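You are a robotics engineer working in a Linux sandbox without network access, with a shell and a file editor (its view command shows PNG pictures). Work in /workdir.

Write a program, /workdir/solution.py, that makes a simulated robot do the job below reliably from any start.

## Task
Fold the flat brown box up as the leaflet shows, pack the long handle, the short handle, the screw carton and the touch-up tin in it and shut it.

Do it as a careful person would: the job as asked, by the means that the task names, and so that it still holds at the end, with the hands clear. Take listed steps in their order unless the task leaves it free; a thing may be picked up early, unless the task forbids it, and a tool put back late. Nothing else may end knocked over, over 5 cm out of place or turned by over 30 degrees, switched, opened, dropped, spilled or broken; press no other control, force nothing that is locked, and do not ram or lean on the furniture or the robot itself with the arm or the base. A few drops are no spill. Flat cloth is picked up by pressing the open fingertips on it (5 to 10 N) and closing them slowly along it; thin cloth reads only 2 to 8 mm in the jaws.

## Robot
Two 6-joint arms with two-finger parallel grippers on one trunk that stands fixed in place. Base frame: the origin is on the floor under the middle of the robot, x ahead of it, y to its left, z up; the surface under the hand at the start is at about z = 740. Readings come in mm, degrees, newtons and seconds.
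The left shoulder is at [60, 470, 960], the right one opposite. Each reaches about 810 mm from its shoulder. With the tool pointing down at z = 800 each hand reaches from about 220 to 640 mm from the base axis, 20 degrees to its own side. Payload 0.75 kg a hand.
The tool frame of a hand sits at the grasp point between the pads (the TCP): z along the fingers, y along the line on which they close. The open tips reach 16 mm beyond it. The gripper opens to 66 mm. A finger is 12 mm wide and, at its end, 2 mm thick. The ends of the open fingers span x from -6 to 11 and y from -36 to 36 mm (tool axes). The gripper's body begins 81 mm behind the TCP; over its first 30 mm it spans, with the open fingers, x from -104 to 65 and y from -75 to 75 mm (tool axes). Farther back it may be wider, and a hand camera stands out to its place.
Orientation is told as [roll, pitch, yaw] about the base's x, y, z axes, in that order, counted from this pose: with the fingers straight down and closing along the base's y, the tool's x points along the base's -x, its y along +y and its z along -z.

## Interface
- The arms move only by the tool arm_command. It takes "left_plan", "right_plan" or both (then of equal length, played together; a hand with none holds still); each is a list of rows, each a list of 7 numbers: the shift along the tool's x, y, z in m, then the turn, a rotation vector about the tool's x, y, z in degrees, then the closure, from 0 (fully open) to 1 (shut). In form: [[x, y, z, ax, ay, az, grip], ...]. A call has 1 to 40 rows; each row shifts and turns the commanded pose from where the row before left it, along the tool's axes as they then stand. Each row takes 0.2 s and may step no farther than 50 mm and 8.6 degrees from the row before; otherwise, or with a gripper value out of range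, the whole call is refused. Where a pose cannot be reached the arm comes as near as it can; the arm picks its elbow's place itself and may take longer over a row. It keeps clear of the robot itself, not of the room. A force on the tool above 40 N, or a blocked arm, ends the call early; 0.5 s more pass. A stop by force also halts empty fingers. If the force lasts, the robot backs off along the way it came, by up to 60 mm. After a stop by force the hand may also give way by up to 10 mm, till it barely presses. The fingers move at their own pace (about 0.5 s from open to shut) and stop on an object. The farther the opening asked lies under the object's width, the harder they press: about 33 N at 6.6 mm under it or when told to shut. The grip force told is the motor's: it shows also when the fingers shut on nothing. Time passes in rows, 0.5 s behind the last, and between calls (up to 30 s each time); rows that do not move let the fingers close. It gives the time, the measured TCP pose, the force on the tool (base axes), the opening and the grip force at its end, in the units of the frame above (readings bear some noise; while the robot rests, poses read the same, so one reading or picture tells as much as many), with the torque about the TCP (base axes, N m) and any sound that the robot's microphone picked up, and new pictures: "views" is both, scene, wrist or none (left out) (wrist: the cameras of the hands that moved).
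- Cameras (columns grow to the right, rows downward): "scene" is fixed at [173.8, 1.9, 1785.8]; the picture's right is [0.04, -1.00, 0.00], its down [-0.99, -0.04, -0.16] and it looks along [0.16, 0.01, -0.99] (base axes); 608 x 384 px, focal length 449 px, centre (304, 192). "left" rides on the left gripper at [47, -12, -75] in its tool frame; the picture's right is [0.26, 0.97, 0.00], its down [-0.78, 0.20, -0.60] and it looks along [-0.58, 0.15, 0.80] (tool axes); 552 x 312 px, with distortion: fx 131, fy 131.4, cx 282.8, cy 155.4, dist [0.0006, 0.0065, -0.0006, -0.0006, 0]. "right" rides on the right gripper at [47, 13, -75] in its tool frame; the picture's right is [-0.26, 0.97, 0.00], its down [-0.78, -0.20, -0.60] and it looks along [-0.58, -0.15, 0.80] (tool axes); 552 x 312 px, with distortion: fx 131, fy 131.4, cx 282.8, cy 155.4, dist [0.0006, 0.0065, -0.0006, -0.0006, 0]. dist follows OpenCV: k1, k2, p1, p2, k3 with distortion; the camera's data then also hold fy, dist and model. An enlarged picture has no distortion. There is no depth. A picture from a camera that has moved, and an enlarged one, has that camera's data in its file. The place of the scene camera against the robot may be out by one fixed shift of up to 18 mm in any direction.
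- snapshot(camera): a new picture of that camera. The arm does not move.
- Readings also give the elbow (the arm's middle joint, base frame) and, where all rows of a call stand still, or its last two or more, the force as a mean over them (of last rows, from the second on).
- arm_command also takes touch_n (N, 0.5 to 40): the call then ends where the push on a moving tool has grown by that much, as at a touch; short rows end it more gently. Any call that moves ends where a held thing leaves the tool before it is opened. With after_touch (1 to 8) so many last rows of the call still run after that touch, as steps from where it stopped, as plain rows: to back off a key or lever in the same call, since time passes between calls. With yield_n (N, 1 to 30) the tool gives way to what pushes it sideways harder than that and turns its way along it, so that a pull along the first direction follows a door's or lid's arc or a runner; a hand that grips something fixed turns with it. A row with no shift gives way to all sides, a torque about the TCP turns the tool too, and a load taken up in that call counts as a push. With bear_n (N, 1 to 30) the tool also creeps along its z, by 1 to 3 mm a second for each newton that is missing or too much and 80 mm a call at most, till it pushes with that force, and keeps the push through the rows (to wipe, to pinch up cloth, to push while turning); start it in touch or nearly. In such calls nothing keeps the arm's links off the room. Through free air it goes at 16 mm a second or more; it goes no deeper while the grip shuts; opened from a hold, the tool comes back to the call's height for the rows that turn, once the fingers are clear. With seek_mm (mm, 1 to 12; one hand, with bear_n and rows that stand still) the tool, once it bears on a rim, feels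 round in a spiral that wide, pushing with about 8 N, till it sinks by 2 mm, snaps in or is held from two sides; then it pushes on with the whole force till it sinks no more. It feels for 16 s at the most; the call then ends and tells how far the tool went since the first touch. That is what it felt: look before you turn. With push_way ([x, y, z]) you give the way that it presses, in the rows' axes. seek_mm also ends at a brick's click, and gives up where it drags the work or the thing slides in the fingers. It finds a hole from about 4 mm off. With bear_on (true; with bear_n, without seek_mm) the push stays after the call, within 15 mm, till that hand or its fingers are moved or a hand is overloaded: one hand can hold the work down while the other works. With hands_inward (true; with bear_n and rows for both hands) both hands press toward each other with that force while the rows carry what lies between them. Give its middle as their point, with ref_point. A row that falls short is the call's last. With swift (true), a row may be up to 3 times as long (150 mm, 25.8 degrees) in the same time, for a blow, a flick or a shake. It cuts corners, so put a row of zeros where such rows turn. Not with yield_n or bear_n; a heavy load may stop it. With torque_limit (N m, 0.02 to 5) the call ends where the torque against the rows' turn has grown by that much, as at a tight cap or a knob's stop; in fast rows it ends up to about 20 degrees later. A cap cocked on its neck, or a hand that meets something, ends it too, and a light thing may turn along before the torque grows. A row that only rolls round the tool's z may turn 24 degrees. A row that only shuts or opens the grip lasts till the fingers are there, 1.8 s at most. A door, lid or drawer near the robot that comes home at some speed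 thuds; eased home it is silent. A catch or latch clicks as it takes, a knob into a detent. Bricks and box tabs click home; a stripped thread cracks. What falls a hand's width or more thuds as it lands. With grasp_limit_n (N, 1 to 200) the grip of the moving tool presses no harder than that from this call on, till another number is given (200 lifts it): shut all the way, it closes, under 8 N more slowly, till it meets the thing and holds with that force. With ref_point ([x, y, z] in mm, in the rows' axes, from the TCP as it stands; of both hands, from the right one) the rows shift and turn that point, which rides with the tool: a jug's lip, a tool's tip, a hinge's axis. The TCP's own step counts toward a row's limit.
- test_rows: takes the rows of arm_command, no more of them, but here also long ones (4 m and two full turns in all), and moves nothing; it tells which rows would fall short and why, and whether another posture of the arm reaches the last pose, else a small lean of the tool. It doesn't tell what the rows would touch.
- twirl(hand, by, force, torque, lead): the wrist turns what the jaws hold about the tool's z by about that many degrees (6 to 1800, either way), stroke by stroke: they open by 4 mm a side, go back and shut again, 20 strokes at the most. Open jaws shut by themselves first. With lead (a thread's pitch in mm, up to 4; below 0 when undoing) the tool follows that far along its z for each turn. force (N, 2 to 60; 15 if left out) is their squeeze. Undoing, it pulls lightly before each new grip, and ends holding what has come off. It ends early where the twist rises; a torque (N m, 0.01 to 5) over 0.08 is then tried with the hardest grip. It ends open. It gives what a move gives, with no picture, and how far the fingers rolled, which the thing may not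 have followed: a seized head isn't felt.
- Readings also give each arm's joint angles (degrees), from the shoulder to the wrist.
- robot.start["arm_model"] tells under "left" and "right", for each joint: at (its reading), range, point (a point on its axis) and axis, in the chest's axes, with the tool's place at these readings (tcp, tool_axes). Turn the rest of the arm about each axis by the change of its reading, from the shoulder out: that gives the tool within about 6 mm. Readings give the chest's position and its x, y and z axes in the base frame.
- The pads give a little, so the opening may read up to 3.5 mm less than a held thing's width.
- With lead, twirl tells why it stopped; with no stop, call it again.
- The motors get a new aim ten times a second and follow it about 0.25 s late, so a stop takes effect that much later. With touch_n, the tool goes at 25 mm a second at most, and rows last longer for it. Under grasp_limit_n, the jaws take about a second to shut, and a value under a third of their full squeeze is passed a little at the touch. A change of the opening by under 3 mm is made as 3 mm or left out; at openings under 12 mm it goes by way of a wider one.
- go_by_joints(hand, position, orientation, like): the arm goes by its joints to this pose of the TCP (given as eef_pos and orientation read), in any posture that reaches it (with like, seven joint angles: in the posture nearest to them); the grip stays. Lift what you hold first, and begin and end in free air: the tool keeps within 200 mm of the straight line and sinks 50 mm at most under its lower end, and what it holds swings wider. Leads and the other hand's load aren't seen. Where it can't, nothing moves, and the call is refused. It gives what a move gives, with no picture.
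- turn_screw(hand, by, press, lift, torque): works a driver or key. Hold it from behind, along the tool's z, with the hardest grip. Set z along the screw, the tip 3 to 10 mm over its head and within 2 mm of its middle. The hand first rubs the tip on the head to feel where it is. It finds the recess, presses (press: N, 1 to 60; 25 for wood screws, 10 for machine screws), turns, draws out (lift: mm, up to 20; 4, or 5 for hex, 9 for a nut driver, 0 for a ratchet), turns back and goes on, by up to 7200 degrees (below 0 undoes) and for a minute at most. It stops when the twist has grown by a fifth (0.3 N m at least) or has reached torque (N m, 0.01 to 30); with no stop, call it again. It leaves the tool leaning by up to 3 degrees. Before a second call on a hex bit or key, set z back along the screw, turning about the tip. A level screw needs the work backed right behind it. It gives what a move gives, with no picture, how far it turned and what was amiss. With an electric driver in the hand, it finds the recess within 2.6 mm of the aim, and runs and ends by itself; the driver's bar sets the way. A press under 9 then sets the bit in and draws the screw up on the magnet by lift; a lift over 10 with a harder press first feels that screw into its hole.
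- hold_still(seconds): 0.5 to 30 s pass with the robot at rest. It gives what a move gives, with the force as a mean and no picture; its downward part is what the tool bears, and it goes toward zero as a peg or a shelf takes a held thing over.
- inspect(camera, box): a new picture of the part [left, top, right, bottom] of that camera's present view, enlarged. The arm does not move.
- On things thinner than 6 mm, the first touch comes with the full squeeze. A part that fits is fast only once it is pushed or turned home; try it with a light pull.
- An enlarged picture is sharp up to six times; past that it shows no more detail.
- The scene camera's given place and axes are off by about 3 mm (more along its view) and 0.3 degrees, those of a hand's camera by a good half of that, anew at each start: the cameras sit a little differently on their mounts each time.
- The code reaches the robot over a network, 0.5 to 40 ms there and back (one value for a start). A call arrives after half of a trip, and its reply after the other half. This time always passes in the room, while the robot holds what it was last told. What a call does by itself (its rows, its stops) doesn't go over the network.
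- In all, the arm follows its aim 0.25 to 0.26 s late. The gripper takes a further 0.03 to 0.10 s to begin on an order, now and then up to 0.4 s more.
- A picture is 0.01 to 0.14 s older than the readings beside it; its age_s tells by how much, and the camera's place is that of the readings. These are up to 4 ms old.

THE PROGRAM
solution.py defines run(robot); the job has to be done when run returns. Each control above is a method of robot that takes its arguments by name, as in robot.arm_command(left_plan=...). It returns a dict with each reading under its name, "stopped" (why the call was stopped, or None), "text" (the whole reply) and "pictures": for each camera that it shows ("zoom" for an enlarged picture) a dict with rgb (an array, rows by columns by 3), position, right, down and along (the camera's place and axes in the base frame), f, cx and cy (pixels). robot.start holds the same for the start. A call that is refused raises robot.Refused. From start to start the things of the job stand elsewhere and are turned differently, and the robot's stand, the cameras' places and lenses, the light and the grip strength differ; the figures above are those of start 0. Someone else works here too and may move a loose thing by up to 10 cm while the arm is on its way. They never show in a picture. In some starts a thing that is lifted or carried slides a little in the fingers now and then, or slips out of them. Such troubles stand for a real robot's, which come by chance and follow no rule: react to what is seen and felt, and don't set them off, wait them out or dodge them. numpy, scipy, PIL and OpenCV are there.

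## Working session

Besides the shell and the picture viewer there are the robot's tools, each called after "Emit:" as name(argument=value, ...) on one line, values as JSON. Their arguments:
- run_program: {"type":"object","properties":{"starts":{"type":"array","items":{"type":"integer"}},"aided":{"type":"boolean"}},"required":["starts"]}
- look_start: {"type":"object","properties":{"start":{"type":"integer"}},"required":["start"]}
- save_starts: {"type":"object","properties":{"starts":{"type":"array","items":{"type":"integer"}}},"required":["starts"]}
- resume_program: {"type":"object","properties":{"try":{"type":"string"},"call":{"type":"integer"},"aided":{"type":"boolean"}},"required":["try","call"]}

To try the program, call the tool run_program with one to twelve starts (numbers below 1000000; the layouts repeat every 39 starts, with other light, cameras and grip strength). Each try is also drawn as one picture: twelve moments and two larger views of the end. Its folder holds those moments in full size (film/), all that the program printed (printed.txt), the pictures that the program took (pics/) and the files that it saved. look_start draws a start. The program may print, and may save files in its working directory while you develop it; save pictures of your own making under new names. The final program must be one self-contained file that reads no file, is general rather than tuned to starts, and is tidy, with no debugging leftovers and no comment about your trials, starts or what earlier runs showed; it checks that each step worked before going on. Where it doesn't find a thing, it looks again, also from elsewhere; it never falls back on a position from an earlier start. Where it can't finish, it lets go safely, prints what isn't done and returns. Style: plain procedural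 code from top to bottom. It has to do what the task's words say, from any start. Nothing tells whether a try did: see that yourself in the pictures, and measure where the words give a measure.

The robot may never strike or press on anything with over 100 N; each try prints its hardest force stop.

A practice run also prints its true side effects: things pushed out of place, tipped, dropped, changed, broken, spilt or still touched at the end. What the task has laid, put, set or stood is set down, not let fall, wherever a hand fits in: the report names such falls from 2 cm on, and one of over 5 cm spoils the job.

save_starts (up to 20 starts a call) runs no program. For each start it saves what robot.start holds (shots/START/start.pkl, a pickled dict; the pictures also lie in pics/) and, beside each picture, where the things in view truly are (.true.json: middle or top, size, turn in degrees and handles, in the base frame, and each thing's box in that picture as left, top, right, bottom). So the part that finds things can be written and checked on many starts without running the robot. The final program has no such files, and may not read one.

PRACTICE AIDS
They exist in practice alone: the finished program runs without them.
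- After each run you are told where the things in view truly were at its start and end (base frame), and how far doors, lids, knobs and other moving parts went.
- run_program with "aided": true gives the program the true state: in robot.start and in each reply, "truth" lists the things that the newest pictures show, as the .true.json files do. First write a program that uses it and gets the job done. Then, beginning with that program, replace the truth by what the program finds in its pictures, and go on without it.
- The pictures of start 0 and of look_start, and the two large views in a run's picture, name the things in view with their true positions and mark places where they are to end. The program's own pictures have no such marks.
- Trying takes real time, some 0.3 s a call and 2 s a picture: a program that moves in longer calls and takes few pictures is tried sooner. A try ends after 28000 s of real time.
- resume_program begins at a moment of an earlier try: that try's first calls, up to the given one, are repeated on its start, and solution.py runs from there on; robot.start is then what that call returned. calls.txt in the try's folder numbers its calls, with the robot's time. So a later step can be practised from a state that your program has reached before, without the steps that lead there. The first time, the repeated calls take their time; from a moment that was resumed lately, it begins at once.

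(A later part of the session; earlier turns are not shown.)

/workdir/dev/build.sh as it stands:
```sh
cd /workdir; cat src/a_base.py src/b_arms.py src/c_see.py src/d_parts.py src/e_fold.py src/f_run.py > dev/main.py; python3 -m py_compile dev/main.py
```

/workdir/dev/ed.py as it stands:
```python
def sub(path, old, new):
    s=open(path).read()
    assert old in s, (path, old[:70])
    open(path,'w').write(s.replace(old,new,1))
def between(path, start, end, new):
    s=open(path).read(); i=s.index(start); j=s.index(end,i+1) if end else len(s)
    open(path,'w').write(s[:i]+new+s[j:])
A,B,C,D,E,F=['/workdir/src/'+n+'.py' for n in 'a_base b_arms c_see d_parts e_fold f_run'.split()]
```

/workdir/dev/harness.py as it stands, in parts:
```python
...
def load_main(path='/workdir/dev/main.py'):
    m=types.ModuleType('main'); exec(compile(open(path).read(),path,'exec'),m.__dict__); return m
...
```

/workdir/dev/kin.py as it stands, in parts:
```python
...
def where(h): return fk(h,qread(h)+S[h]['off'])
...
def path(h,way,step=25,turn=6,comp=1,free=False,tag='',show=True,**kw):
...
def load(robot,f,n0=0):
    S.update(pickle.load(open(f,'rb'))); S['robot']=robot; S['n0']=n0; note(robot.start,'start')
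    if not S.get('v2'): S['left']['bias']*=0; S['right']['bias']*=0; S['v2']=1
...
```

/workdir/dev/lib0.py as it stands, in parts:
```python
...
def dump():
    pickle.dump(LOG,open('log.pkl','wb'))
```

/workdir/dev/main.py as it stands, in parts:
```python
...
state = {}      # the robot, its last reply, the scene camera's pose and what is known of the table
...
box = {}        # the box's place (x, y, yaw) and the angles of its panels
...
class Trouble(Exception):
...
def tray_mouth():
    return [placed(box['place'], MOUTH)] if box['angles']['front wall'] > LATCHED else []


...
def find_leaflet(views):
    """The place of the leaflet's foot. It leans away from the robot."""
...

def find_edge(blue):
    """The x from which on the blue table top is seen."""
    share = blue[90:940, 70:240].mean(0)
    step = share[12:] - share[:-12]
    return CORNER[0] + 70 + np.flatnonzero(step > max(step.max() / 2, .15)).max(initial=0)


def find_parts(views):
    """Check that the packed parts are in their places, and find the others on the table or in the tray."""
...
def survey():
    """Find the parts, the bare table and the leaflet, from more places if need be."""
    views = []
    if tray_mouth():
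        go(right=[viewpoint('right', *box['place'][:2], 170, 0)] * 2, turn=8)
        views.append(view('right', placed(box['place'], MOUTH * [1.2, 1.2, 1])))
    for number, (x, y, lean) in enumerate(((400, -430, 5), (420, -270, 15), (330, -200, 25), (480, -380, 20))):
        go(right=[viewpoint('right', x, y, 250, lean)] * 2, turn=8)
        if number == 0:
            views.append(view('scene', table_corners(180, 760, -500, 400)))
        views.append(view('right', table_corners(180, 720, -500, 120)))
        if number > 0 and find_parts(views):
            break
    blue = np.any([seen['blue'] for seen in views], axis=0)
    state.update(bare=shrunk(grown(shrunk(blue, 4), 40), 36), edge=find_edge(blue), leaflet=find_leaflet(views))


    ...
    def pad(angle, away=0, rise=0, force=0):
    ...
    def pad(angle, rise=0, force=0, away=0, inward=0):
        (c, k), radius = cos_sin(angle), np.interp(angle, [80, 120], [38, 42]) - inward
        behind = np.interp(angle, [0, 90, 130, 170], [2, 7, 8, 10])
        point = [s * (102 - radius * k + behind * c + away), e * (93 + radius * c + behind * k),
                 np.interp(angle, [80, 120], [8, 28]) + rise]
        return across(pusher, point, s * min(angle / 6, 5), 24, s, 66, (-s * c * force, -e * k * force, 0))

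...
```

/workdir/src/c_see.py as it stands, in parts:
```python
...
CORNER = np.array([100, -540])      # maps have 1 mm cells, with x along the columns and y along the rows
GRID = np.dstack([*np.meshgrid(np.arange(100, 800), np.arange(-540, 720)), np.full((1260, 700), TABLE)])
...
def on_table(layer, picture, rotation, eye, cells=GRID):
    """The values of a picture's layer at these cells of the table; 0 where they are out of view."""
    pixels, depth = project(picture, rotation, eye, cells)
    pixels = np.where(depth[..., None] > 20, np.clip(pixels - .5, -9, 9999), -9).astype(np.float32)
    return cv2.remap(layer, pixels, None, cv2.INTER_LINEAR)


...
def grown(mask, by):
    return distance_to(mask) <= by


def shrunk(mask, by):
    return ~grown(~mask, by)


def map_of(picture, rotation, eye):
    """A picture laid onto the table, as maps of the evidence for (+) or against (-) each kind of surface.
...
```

View /workdir/runs/097_start221/film.png

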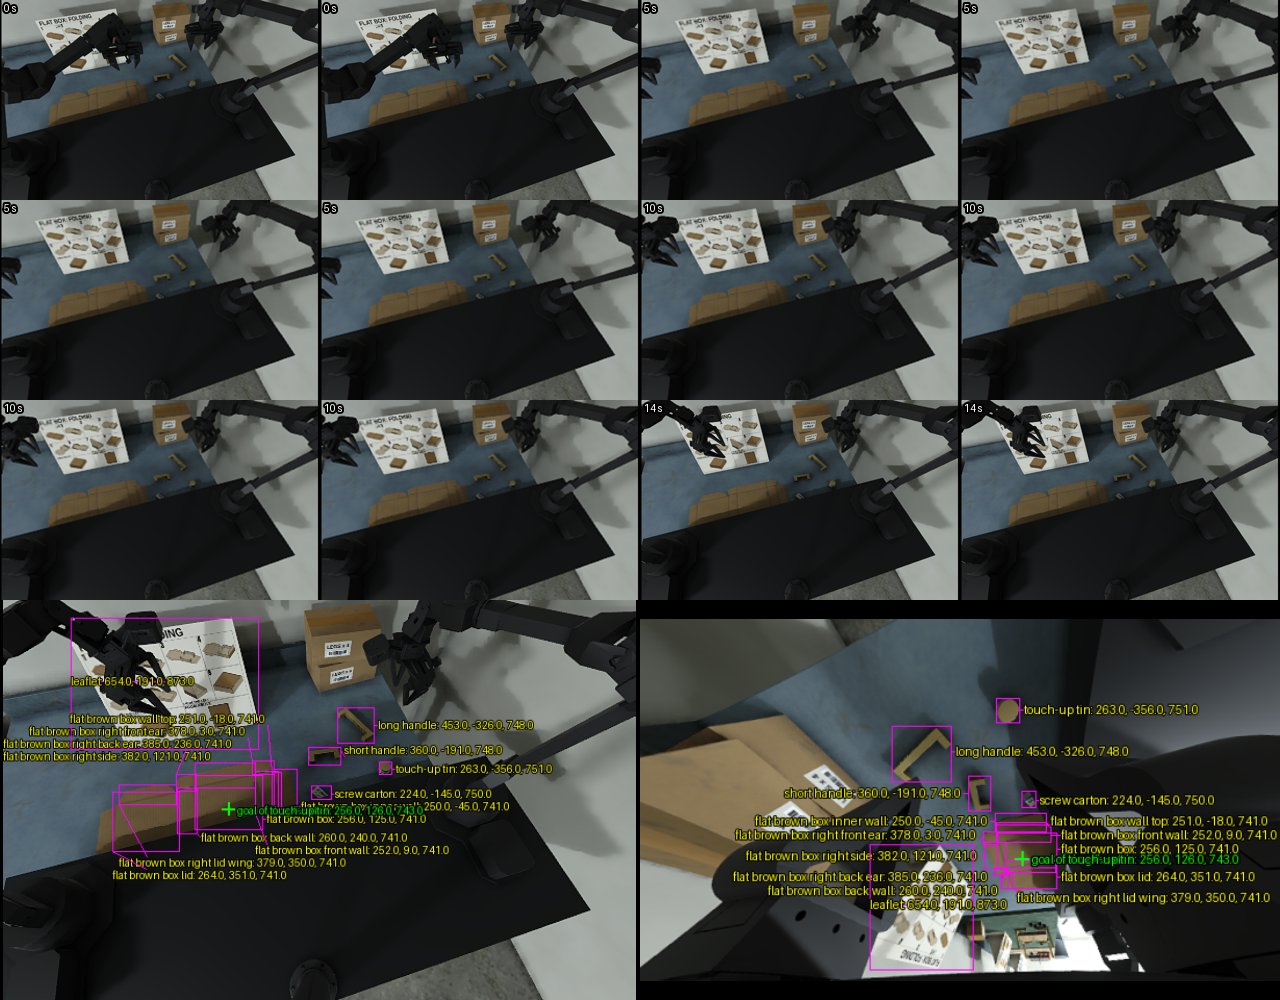

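View /workdir/runs/097_start224/film.png

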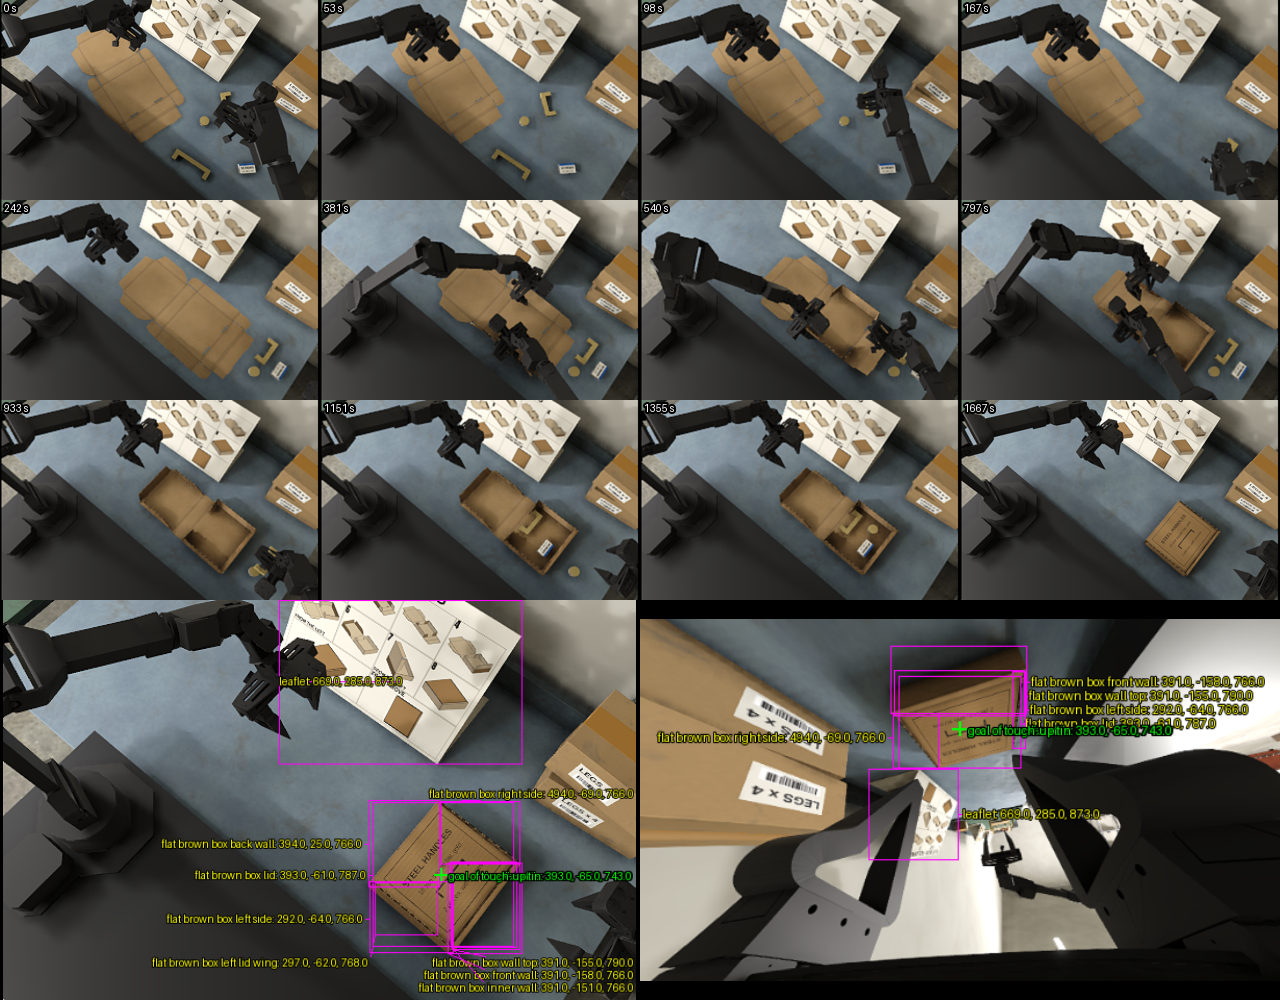

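```bash
cd /workdir; sed -n '/^# 32 survey/,/^# 77 look/p' runs/097_start224/out.txt | cut -c1-190; python3 - <<'EOF'
import sys,pickle; sys.path.insert(0,'/workdir/dev')
from harness import *
D=pickle.load(open('runs/097_start224/data.pkl','rb')); last={}
for d in D:
    for n in ('long handle','short handle','screw carton','touch-up tin'):
        t=d['T'].get(n)
        if t and (n not in last or np.abs(np.array(t['centre'])-last[n]).max()>3): print(d['n'],d['kind'],n,t['centre'],t.get('yaw'),'believed',d['parts'].get(n)); last[n]=np.array(t['centre'])
EOF
```

```text
# 32 survey 5s long [254 -34]err[8 5 0]z748 short[529 -6]err[7 4 1]z748 screw[370 -198]err[7 4 -2]z750 touch[414 25]err[10 5 0]z751 edge188
35 pick_up  l[-17 65 249]e[3 -0 4]F[2 -1 -1]g66 R[31 -353 96]e[0 1 0]F[-3 -9 1]g66 
# 36 look_at_part 2s long [253 -36]err[7 4 0]z748
37 pick_up  l[-18 65 249]e[3 -0 4]F[2 -1 -1]g66 R[29 -358 16]e[-0 -2 -2]F[-1 -3 3]g38 
38 pick_up  l[-18 65 249]e[3 -0 4]F[2 1 0]g66 R[30 -359 15]e[0 -3 -4]F[0 -0 0]g16/21 
39 pick_up  l[-18 65 249]e[3 -0 4]F[0 -0 -0]g66 R[30 -358 54]e[0 -2 -7]F[0 -0 -9]g16/21 
40 set_down  l[-18 65 249]e[3 -0 5]F[0 -0 -0]g66 R[291 -621 59]e[-0 -3 -2]F[-7 -1 -1]g16/20 
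41 set_down  l[-18 65 249]e[3 -0 5]F[0 -0 0]g66 R[290 -622 16]e[-1 -4 -3]F[2 -0 3]g16/21 
42 release  l[-18 65 249]e[3 -0 5]F[0 -0 -0]g66 R[293 -619 109]e[2 -1 2]F[-0 0 -6]g25  heard: thud
45 pick_up  l[-18 65 249]e[3 -0 5]F[1 -0 -0]g66 R[261 -246 98]e[-0 -0 0]F[-11 -11 0]g66 
# 46 look_at_part 2s short[530 -6]err[8 4 0]z748
47 pick_up  l[-18 65 249]e[3 -0 5]F[0 -0 -0]g66 R[261 -245 20]e[-0 -0 0]F[-6 -6 2]g38 
48 pick_up  l[-17 65 249]e[3 -0 5]F[2 0 -1]g66 R[261 -246 20]e[-1 -1 -2]F[-2 -4 1]g16/21 
49 pick_up  l[-17 65 249]e[3 -0 5]F[1 -0 1]g66 R[260 -247 54]e[-1 -2 -9]F[0 1 -8]g16/21 
50 set_down  l[-17 65 249]e[3 -0 5]F[0 -1 -0]g66 R[285 -482 60]e[-0 -0 -3]F[1 0 -0]g16/21 
51 set_down  l[-17 65 249]e[3 -0 5]F[0 0 -0]g66 R[285 -484 20]e[-1 -2 -2]F[-4 -3 4]g16/21 
52 release  l[-17 65 249]e[3 -0 5]F[1 -0 0]g66 R[286 -481 108]e[1 0 -0]F[-1 0 -4]g25 
55 pick_up  l[-17 65 249]e[3 -0 5]F[-0 -0 0]g66 R[179 -482 95]e[-1 -2 -1]F[6 6 -3]g66 
# 56 look_at_part 2s screw[371 -199]err[8 3 -2]z750
57 pick_up  l[-17 65 249]e[3 -0 5]F[1 -1 0]g66 R[182 -484 17]e[2 -2 -1]F[1 1 3]g55 
58 pick_up  l[-17 65 249]e[3 -0 5]F[0 1 -1]g66 R[181 -486 16]e[1 -4 -3]F[2 1 1]g33/9 
59 pick_up  l[-17 65 249]e[3 -0 5]F[0 -1 -1]g66 R[182 -482 61]e[1 -1 0]F[2 1 -5]g33/8 
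60 set_down  l[-17 65 250]e[3 -0 5]F[0 1 0]g66 R[248 -536 64]e[2 -0 3]F[-3 -0 -3]g33/9 
61 set_down  l[-17 65 250]e[3 -0 5]F[1 0 0]g66 R[266 -552 64]e[2 -1 3]F[-7 -3 2]g33/8 
62 set_down  l[-17 65 250]e[3 -0 5]F[1 -0 -1]g66 R[265 -553 19]e[1 -3 -1]F[0 1 4]g33/8 
63 release  l[-17 65 250]e[3 -0 5]F[0 0 1]g66 R[266 -552 107]e[1 -1 0]F[-0 -0 -5]g43 
66 pick_up  l[-17 65 250]e[3 -0 5]F[0 0 1]g66 R[154 -251 97]e[-0 1 -0]F[-8 -13 -0]g64 
# 67 look_at_part 0s touch[413 24]err[8 4 0]z751
68 pick_up  l[-17 65 250]e[3 -0 5]F[-0 0 -0]g66 R[152 -254 19]e[-1 -0 0]F[0 2 2]g58 
69 pick_up  l[-17 65 250]e[3 -0 5]F[-0 0 -0]g66 R[152 -256 17]e[-1 -2 -4]F[-2 -3 1]g33/12 
70 pick_up  l[-17 65 250]e[3 -0 5]F[0 0 0]g66 R[152 -254 61]e[-2 -0 -1]F[0 -0 -5]g33/12 
71 set_down  l[-17 65 250]e[3 -0 5]F[-0 -1 -0]g66 R[188 -499 61]e[-1 -0 -1]F[5 6 -4]g33/12 
72 set_down  l[-17 65 250]e[3 -0 5]F[-0 -1 -0]g66 R[190 -502 20]e[0 -2 -1]F[1 1 3]g33/13 
73 release  l[-18 65 250]e[3 -0 6]F[0 0 0]g66 R[190 -499 107]e[0 1 -0]F[0 0 -6]g45 
74 stand_back  L[-36 145 236]e[-0 0 -2]F[-0 -0 2]g66 R[122 -365 239]e[1 0 1]F[4 3 -1]g66 
# 77 look_at_box 1s [341.3 312.0 -16.9] err[8.0 1.6 -0.1]  sure 0.96
4 find_blank long handle [246.0, -39.0, 748.0] -84.0 believed None
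4 find_blank short handle [522.0, -10.0, 748.0] 49.0 believed None
4 find_blank screw carton [363.0, -202.0, 750.0] -46.0 believed None
4 find_blank touch-up tin [405.0, 20.0, 751.0] -82.0 believed None
46 look_at_part long handle [458.0, -350.0, 72.0] 0.0 believed [ 436. -376.    0.]
56 look_at_part short handle [462.0, -224.0, 748.0] 180.0 believed [ 472. -220. -180.]
67 look_at_part screw carton [430.0, -297.0, 750.0] 180.0 believed [ 436. -292. -180.]
77 look_at_box touch-up tin [370.0, -228.0, 751.0] -171.0 believed [ 376. -220.  -90.]
368 glance_at_box short handle [416.0, -99.0, 787.0] 177.0 believed None
371 glance_at_box short handle [420.0, 0.0, 751.0] 178.0 believed None
387 glance_at_box screw carton [372.0, -101.0, 804.0] 178.0 believed None
390 glance_at_box screw carton [372.0, -100.0, 757.0] 178.0 believed None
395 look_at_box screw carton [371.0, -102.0, 753.0] 179.0 believed None
513 glance_at_box touch-up tin [448.0, -104.0, 804.0] -180.0 believed None
516 glance_at_box touch-up tin [447.0, -82.0, 754.0] -180.0 believed None
668 look_at_box short handle [419.0, -8.0, 751.0] 179.0 believed [ 428.4    2.5 -180. ]
668 look_at_box screw carton [373.0, -109.0, 753.0] 179.0 believed None
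668 look_at_box touch-up tin [448.0, -89.0, 754.0] -179.0 believed None
```

```bash
cd /workdir; cat > dev/showbare.py <<'EOF'
"showbare.py run [k] : the views of the k-th survey, their blue masks and the bare map"
import sys,pickle; sys.path.insert(0,'/workdir/dev')
from harness import *
import cv2
m=load_main(); run=sys.argv[1]; k=int(sys.argv[2]) if len(sys.argv)>2 else 0
D=pickle.load(open(f'/workdir/runs/{run}/data.pkl','rb')); r=[r for r in D if r['kind']=='survey'][k]
ck=pickle.load(open(f'/workdir/runs/{run}/ck{r["n"]}.pkl','rb')); top=[];low=[]
for pic,R,eye in r['shots'][:4]:
    im=pic['rgb']; top.append(cv2.resize(im,(500,int(500*im.shape[0]/im.shape[1]))))
    v=m.map_of(pic,R,eye); im=m.on_table(pic['rgb'],pic,R,eye).copy()
    for mk,col in ((v['blue'],(0,255,0)),(ck['state']['bare'],(255,0,0))):
        cv2.drawContours(im,cv2.findContours(mk.astype(np.uint8),cv2.RETR_LIST,cv2.CHAIN_APPROX_NONE)[0],-1,col,1)
    low.append(cv2.resize(im[:600,50:650],(500,500)))
h=max(o.shape[0] for o in top); cv2.imwrite('/workdir/dev/refit.png',np.vstack([np.hstack([np.pad(o,((0,h-o.shape[0]),(0,0),(0,0))) for o in top]),np.hstack(low)])[...,::-1])
EOF
python3 dev/showbare.py 097_start224
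```

```text
(no output)
```

View /workdir/dev/refit.png

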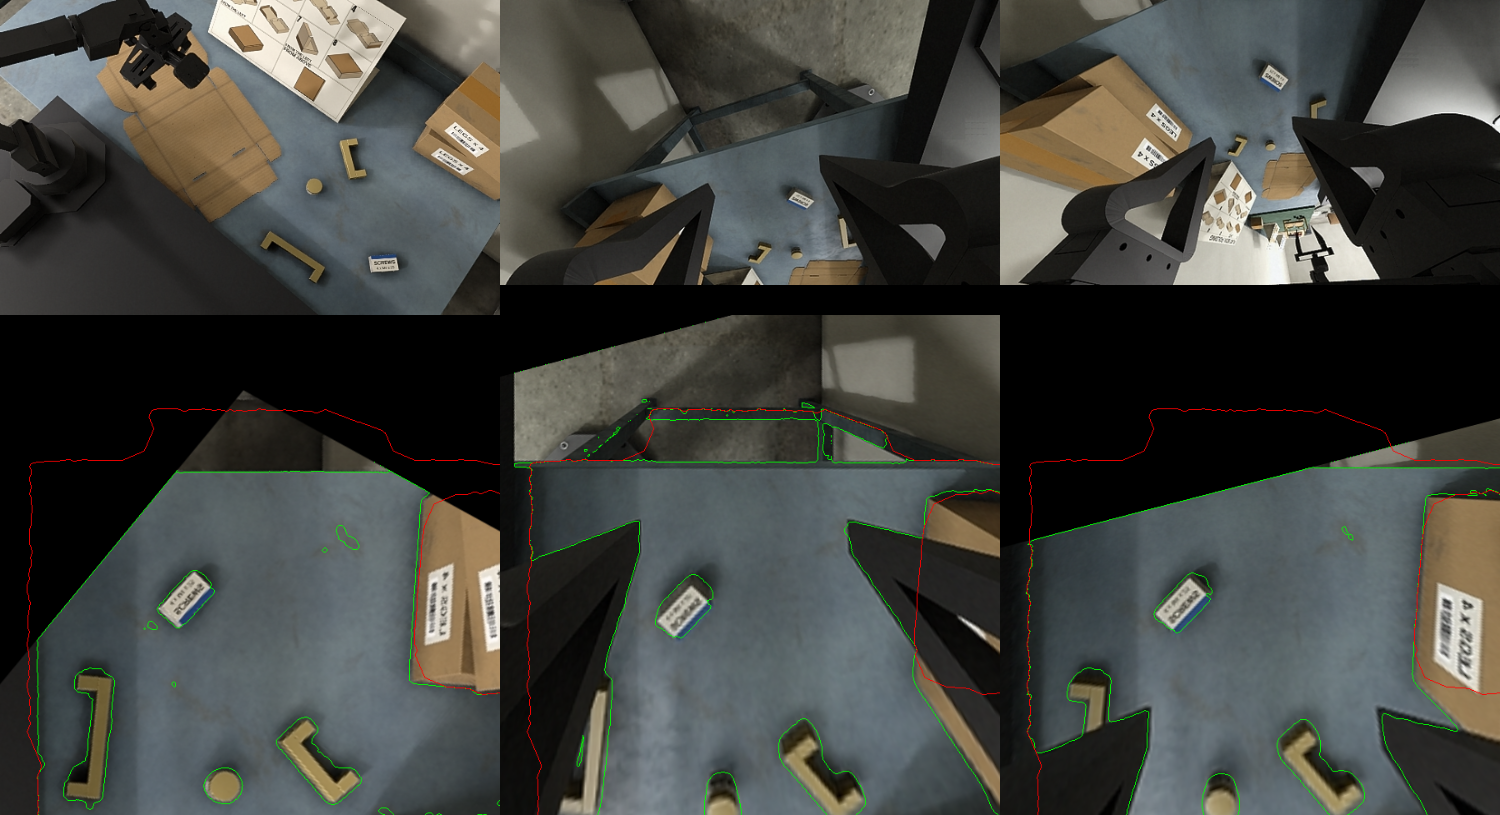

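```bash
cd /workdir; ls shots | wc -l; cat > dev/tableend.py <<'EOF'
import sys,glob,pickle; sys.path.insert(0,'/workdir/dev')
from harness import *
import cv2
m=load_main(); S={}
for p in sorted(glob.glob('runs/*/data.pkl')):
    run=p.split('/')[1]
    try: D=pickle.load(open(p,'rb'))
    except Exception: continue
    for k,r in enumerate([r for r in D if r['kind']=='survey'][:2]):
        if r['parts'] and 'packed' not in r and isinstance(r['after'].get('angles'),dict): S[run,k]=dict(shots=r['shots'],box=r['after'],parts=r['parts'],T=r['T'])
pickle.dump(S,open('dev/surveys.pkl','wb')); print(len(S))
for (run,k),r in S.items():
    if k: continue
    t=''
    for pic,R,eye in r['shots'][:3]:
        v=m.map_of(pic,R,eye); seen=m.on_table(pic['rgb'].sum(-1).astype(np.float32),pic,R,eye)>0
        share=v['blue'][:400,220:440].sum(1)/np.maximum(seen[:400,220:440].sum(1),1); ok=seen[:400,220:440].sum(1)>40
        off=np.flatnonzero((share<.15)&ok); e=off.max(initial=-1)
        t+=f" | end {e-540 if e>=0 else None} beyond {v['blue'][:max(e-10,1),220:440].sum()/max(seen[:max(e-10,1),220:440].sum(),1):.2f}"
    print(run,int(run.split('start')[1])%39,t)
EOF
python3 dev/tableend.py
```

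```text
40
62
058_start0 0  | end -506 beyond 0.00 | end -511 beyond 0.00 | end None beyond 0.00
058_start3 3  | end -141 beyond 0.61 | end -141 beyond 0.76 | end -141 beyond 0.56
061_start0 0  | end -141 beyond 0.69 | end -141 beyond 0.71 | end -141 beyond 0.62
062_start18 18  | end -501 beyond 0.00 | end -513 beyond 0.00 | end None beyond 0.00
062_start30 30  | end -141 beyond 0.23 | end None beyond 0.99 | end None beyond 0.00
062_start5 5  | end -449 beyond 0.00 | end -456 beyond 0.00 | end None beyond 0.00
067_start30 30  | end -141 beyond 0.22 | end None beyond 1.00 | end None beyond 0.00
073_start10 10  | end -506 beyond 0.00 | end -511 beyond 0.00 | end None beyond 0.00
074_start48 9  | end -404 beyond 0.00 | end -411 beyond 0.02 | end None beyond 0.00
074_start53 14  | end -509 beyond 0.00 | end -506 beyond 0.00 | end None beyond 0.00
078_start55 16  | end -141 beyond 0.87 | end -518 beyond 0.00 | end None beyond 0.00
088_start148 31  | end -141 beyond 0.55 | end -141 beyond 0.64 | end -141 beyond 0.94
092_start155 38  | end -455 beyond 0.00 | end -460 beyond 0.00 | end None beyond 0.00
092_start167 11  | end -501 beyond 0.00 | end -505 beyond 0.00 | end None beyond 0.00
092_start184 28  | end -406 beyond 0.00 | end -414 beyond 0.02 | end None beyond 0.00
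092_start200 5  | end -451 beyond 0.00 | end -456 beyond 0.00 | end None beyond 0.00
092_start201 6  | end None beyond 0.66 | end None beyond 0.99 | end -339 beyond 0.19
092_start202 7  | end -399 beyond 0.00 | end -412 beyond 0.09 | end None beyond 0.00
092_start203 8  | end -457 beyond 0.00 | end -461 beyond 0.00 | end None beyond 0.00
092_start204 9  | end -408 beyond 0.00 | end -413 beyond 0.07 | end None beyond 0.00
093_start200 5  | end -141 beyond 0.45 | end -141 beyond 0.60 | end -141 beyond 0.62
094_start205 10  | end -507 beyond 0.00 | end -515 beyond 0.00 | end None beyond 0.00
094_start206 11  | end -141 beyond 0.66 | end -505 beyond 0.00 | end None beyond 0.00
094_start207 12  | end None beyond 1.00 | end None beyond 1.00 | end None beyond 0.00
094_start208 13  | end -401 beyond 0.00 | end -414 beyond 0.08 | end None beyond 0.00
094_start209 14  | end -163 beyond 0.56 | end -505 beyond 0.00 | end None beyond 0.00
094_start210 15  | end -504 beyond 0.00 | end -515 beyond 0.00 | end -339 beyond 0.04
096_start212 17  | end -408 beyond 0.00 | end -418 beyond 0.06 | end None beyond 0.00
097_start210 15  | end -503 beyond 0.00 | end -515 beyond 0.00 | end -340 beyond 0.05
097_start212 17  | end -408 beyond 0.00 | end -418 beyond 0.06 | end None beyond 0.00
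097_start222 27  | end -456 beyond 0.00 | end -461 beyond 0.00 | end None beyond 0.00
097_start223 28  | end -408 beyond 0.00 | end -413 beyond 0.10 | end None beyond 0.00
097_start224 29  | end -354 beyond 0.00 | end -365 beyond 0.08 | end None beyond 0.00
097_start225 30  | end None beyond 0.80 | end None beyond 0.95 | end None beyond 0.00
097_start226 31  | end -404 beyond 0.00 | end -408 beyond 0.05 | end None beyond 0.00
```

```bash
cd /workdir; PYTHONPATH=dev python3 - <<'EOF'
from ed import *
sub(D,"""    blue = np.any([seen['blue'] for seen in views], axis=0)
    state.update(bare=shrunk(grown(shrunk(blue, 4), 40), 36), edge=find_edge(blue), leaflet=find_leaflet(views))
""","""    state.update(bare=find_table_top(views), edge=find_edge(views), leaflet=find_leaflet(views))
""")
sub(D,'''def find_edge(blue):
    """The x from which on the blue table top is seen."""
    share = blue[90:940, 70:240].mean(0)
''','''def find_table_top(views):
    """Where nothing bigger than a part stands on the table. Its legs and struts are as blue, but narrow."""
    broad = np.any([shrunk(grown(seen['blue'], 3), 20) for seen in views], axis=0)
    return shrunk(grown(broad, 60), 48)


def find_edge(views):
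    """The x from which on the blue table top is seen."""
    share = np.any([seen['blue'] for seen in views], axis=0)[90:940, 70:240].mean(0)
''')
EOF
sh dev/build.sh; cat > dev/baremont.py <<'EOF'
import sys,glob,pickle; sys.path.insert(0,'/workdir/dev')
from harness import *
import cv2
m=load_main(); S=pickle.load(open('dev/surveys.pkl','rb')); T=[]
for (run,k),r in S.items():
    if k or run<'092' : continue
    V=[m.map_of(*s) for s in r['shots']]; blue=np.any([v['blue'] for v in V],0)
    old=m.shrunk(m.grown(m.shrunk(blue,4),40),36); new=m.find_table_top(V)
    ims=np.array([m.on_table(p['rgb'],p,R,e) for p,R,e in r['shots']]); im=np.where((ims[0].sum(-1)>0)[...,None],ims[0],ims[1]); im=(np.clip(im*1.5,0,255)).astype(np.uint8)
    for mk,col in ((old,(255,0,0)),(new,(0,255,0))): cv2.drawContours(im,cv2.findContours(mk.astype(np.uint8),cv2.RETR_LIST,cv2.CHAIN_APPROX_NONE)[0],-1,col,2)
    t=cv2.resize(im[:420,60:620],(320,240),interpolation=cv2.INTER_AREA); cv2.putText(t,run[9:],(5,18),0,.6,(255,255,0),2); T.append(t)
while len(T)%5: T.append(T[0]*0)
cv2.imwrite('dev/refit.png',np.vstack([np.hstack(T[i:i+5]) for i in range(0,len(T),5)])[...,::-1])
EOF
python3 dev/baremont.py
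```

```text
(no output)
```

View /workdir/dev/refit.png

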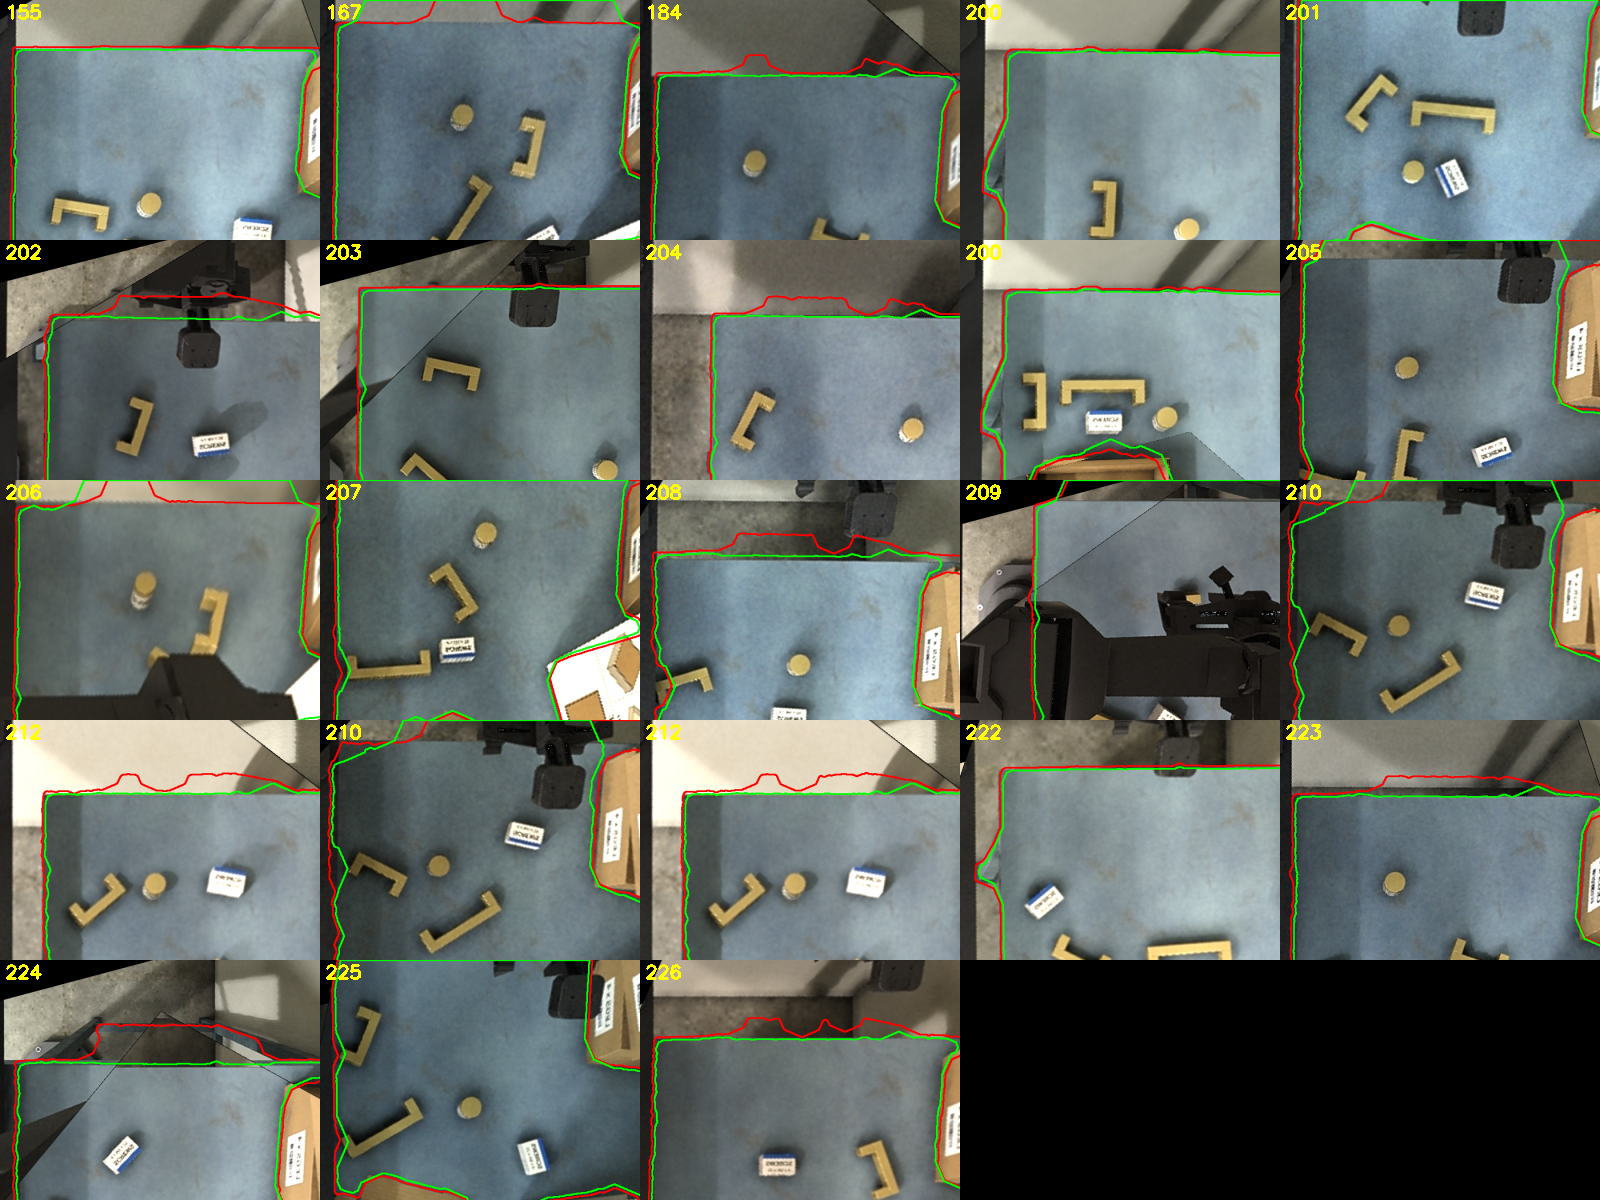

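```bash
cd /workdir; PYTHONPATH=dev python3 - <<'EOF'
from ed import *
sub(D,"""    return shrunk(grown(broad, 60), 48)
""","""    right_end = CORNER[1] + np.argmax(broad[:, 200:460].mean(1) > .25) - 6
    return shrunk(grown(broad, 60), 48) & (GRID[..., 1] > right_end)
""")
EOF
sh dev/build.sh; python3 dev/baremont.py; cat > dev/partscore.py <<'EOF'
"scores of the part fits in the stored surveys"
import sys,glob,pickle; sys.path.insert(0,'/workdir/dev')
from harness import *
import cv2
from multiprocessing import Pool
S=pickle.load(open('dev/surveys.pkl','rb'))
def one(key):
    cv2.setNumThreads(1); m=load_main(); r=S[key]; m.box.update(r['box']); log=[]
    se,ag,fp=m.search,m.agreement,m.fit_part; last={}
    def se2(*a): x=se(*a); last['score']=x[1]; last['p']=x[0]; return x
    def ag2(*a): last['sure']=ag(*a); return last['sure']
    def fp2(n,*a):
        p=fp(n,*a); t=r['T'].get(n); e=np.linalg.norm(last['p'][:2]-t['centre'][:2]) if t else -1
        log.append(f"{n[:2]}{'+' if p is not None else '-'}{last['score']:.2f}/{last['sure']:.2f}"+(f'!{e:.0f}' if e>20 else '')); return p
    m.search,m.agreement,m.fit_part=se2,ag2,fp2
    n=4 if m.tray_mouth() else 3
    m.find_parts([m.map_of(*s) for s in r['shots'][:n]]); return f'{key[0]} {key[1]} '+' '.join(log)
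if __name__=='__main__':
    with Pool(2) as p:
        for l in p.imap(one,[k for k in S if k[0]>='092' and k[0][:3] not in('093','094') or k[0][:3]=='094' and k[1]==0]): print(l,flush=True)
EOF
python3 dev/partscore.py
```

```text
092_start155 0 lo+0.97/0.98 sh+0.96/1.00 sc+0.74/0.89 to+0.92/1.00
092_start155 1 lo+0.95/0.99 sh+0.99/0.99 sc+0.76/0.92 to+0.91/0.99
092_start167 0 lo+0.93/0.96 sh+0.94/0.95 sc+0.86/0.89 to+0.94/0.97
092_start167 1 lo+0.83/0.99 sh+0.90/0.96 sc+0.91/0.95 to+0.91/0.97
092_start184 0 lo+0.91/0.99 sh+0.86/0.99 sc+0.79/0.84 to+0.94/0.99
092_start184 1 lo+0.90/0.99 sh+0.92/0.99 sc+0.79/0.95 to+0.93/0.99
092_start200 0 lo+0.94/0.96 sh+0.97/0.99 sc+0.90/0.83 to+0.89/0.95
092_start200 1 lo+0.98/0.99 sh+0.95/0.99 sc+0.91/0.97 to+0.91/0.99
092_start201 0 lo+0.93/0.96 sh+0.93/0.94 sc+0.96/0.90 to+0.90/0.97
092_start201 1 lo+0.95/0.99 sh+0.95/0.99 sc+0.98/0.97 to+0.92/1.00
092_start202 0 lo-0.65/0.99 sh+0.89/0.97 sc+0.91/0.80 to+0.82/0.98 lo+0.65/0.99
092_start202 1 lo+0.87/0.99 sh-0.54/1.00 sc-0.61/0.98 to+0.92/1.00 sh+0.54/1.00 sc+0.61/0.98
092_start203 0 lo+0.82/1.00 sh+0.84/1.00 sc+0.69/0.87 to+0.90/0.95
092_start203 1 lo+0.82/1.00 sh+0.84/1.00 sc+0.70/0.87 to+0.90/0.94
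092_start204 0 lo+0.87/1.00 sh+0.93/0.99 sc+0.89/0.91 to+0.94/1.00
092_start204 1 lo+0.98/0.99 sh+0.94/0.98 sc+0.96/0.99 to+0.94/0.99
094_start205 0 lo-0.49/0.99 sh+0.92/0.99 sc+0.91/0.79 to+0.92/0.95 lo+0.49/0.99
094_start206 0 lo+0.84/0.99 sh+0.87/0.99 sc+0.81/0.78 to+0.86/1.00
094_start207 0 lo+0.79/0.99 sh+0.93/1.00 sc+0.96/0.87 to+0.98/1.00
094_start208 0 lo+0.83/1.00 sh+0.75/0.96 sc+0.84/0.73 to+0.95/0.98
094_start209 0 lo+0.68/1.00 sh+0.94/0.98 sc+0.83/0.87 to+0.80/0.86
094_start210 0 lo+0.83/0.74 sh-0.62/0.87 sc+0.88/0.75 to+0.86/0.77 sh+0.62/0.87
096_start212 0 lo+0.86/1.00 sh+0.87/0.99 sc+0.88/0.98 to+0.96/1.00
097_start210 0 lo+0.84/0.77 sh-0.64/0.86 sc+0.89/0.76 to+0.86/0.76 sh+0.64/0.86
097_start210 1 lo+0.89/0.83 sh-0.61/0.86 sc+0.88/0.75 to+0.89/0.84 sh+0.61/0.86
097_start212 0 lo+0.86/1.00 sh+0.88/0.99 sc+0.89/0.98 to+0.95/1.00
097_start212 1 lo-0.55/0.74!47 sh+0.83/1.00 sc+0.90/0.98 to+0.95/1.00 lo+0.50/0.89
097_start222 0 lo+0.91/0.98 sh+0.88/0.97 sc+0.96/0.99 to+0.91/0.98
097_start222 1 lo+0.86/0.96 sh+0.94/1.00 sc+0.90/0.94 to+0.95/1.00
097_start223 0 lo+0.89/0.99 sh+0.92/0.99 sc+0.77/0.91 to+0.94/0.99
097_start223 1 lo+0.94/0.98 sh+0.94/0.98 sc+0.70/0.98 to+0.93/0.99
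097_start224 0 lo+0.92/1.00 sh+0.87/0.99 sc+0.97/0.97 to+0.92/0.98
097_start224 1 lo+0.71/0.63!129 sh-0.33/0.99 sc+0.98/0.98 to-0.29/0.71!63 sh-0.33/0.99 to-0.29/0.71!63
097_start225 0 lo+0.73/1.00 sh+0.80/1.00 sc+0.88/0.96 to+0.96/0.99
097_start225 1 lo+0.72/1.00 sh+0.77/1.00 sc+0.94/0.99 to+0.96/0.99
097_start226 0 lo+0.84/0.88 sh+0.87/0.92 sc+0.78/0.87 to+0.85/0.96
097_start226 1 lo+0.89/0.98 sh+0.86/0.97 sc+0.91/0.97 to+0.93/0.98
```

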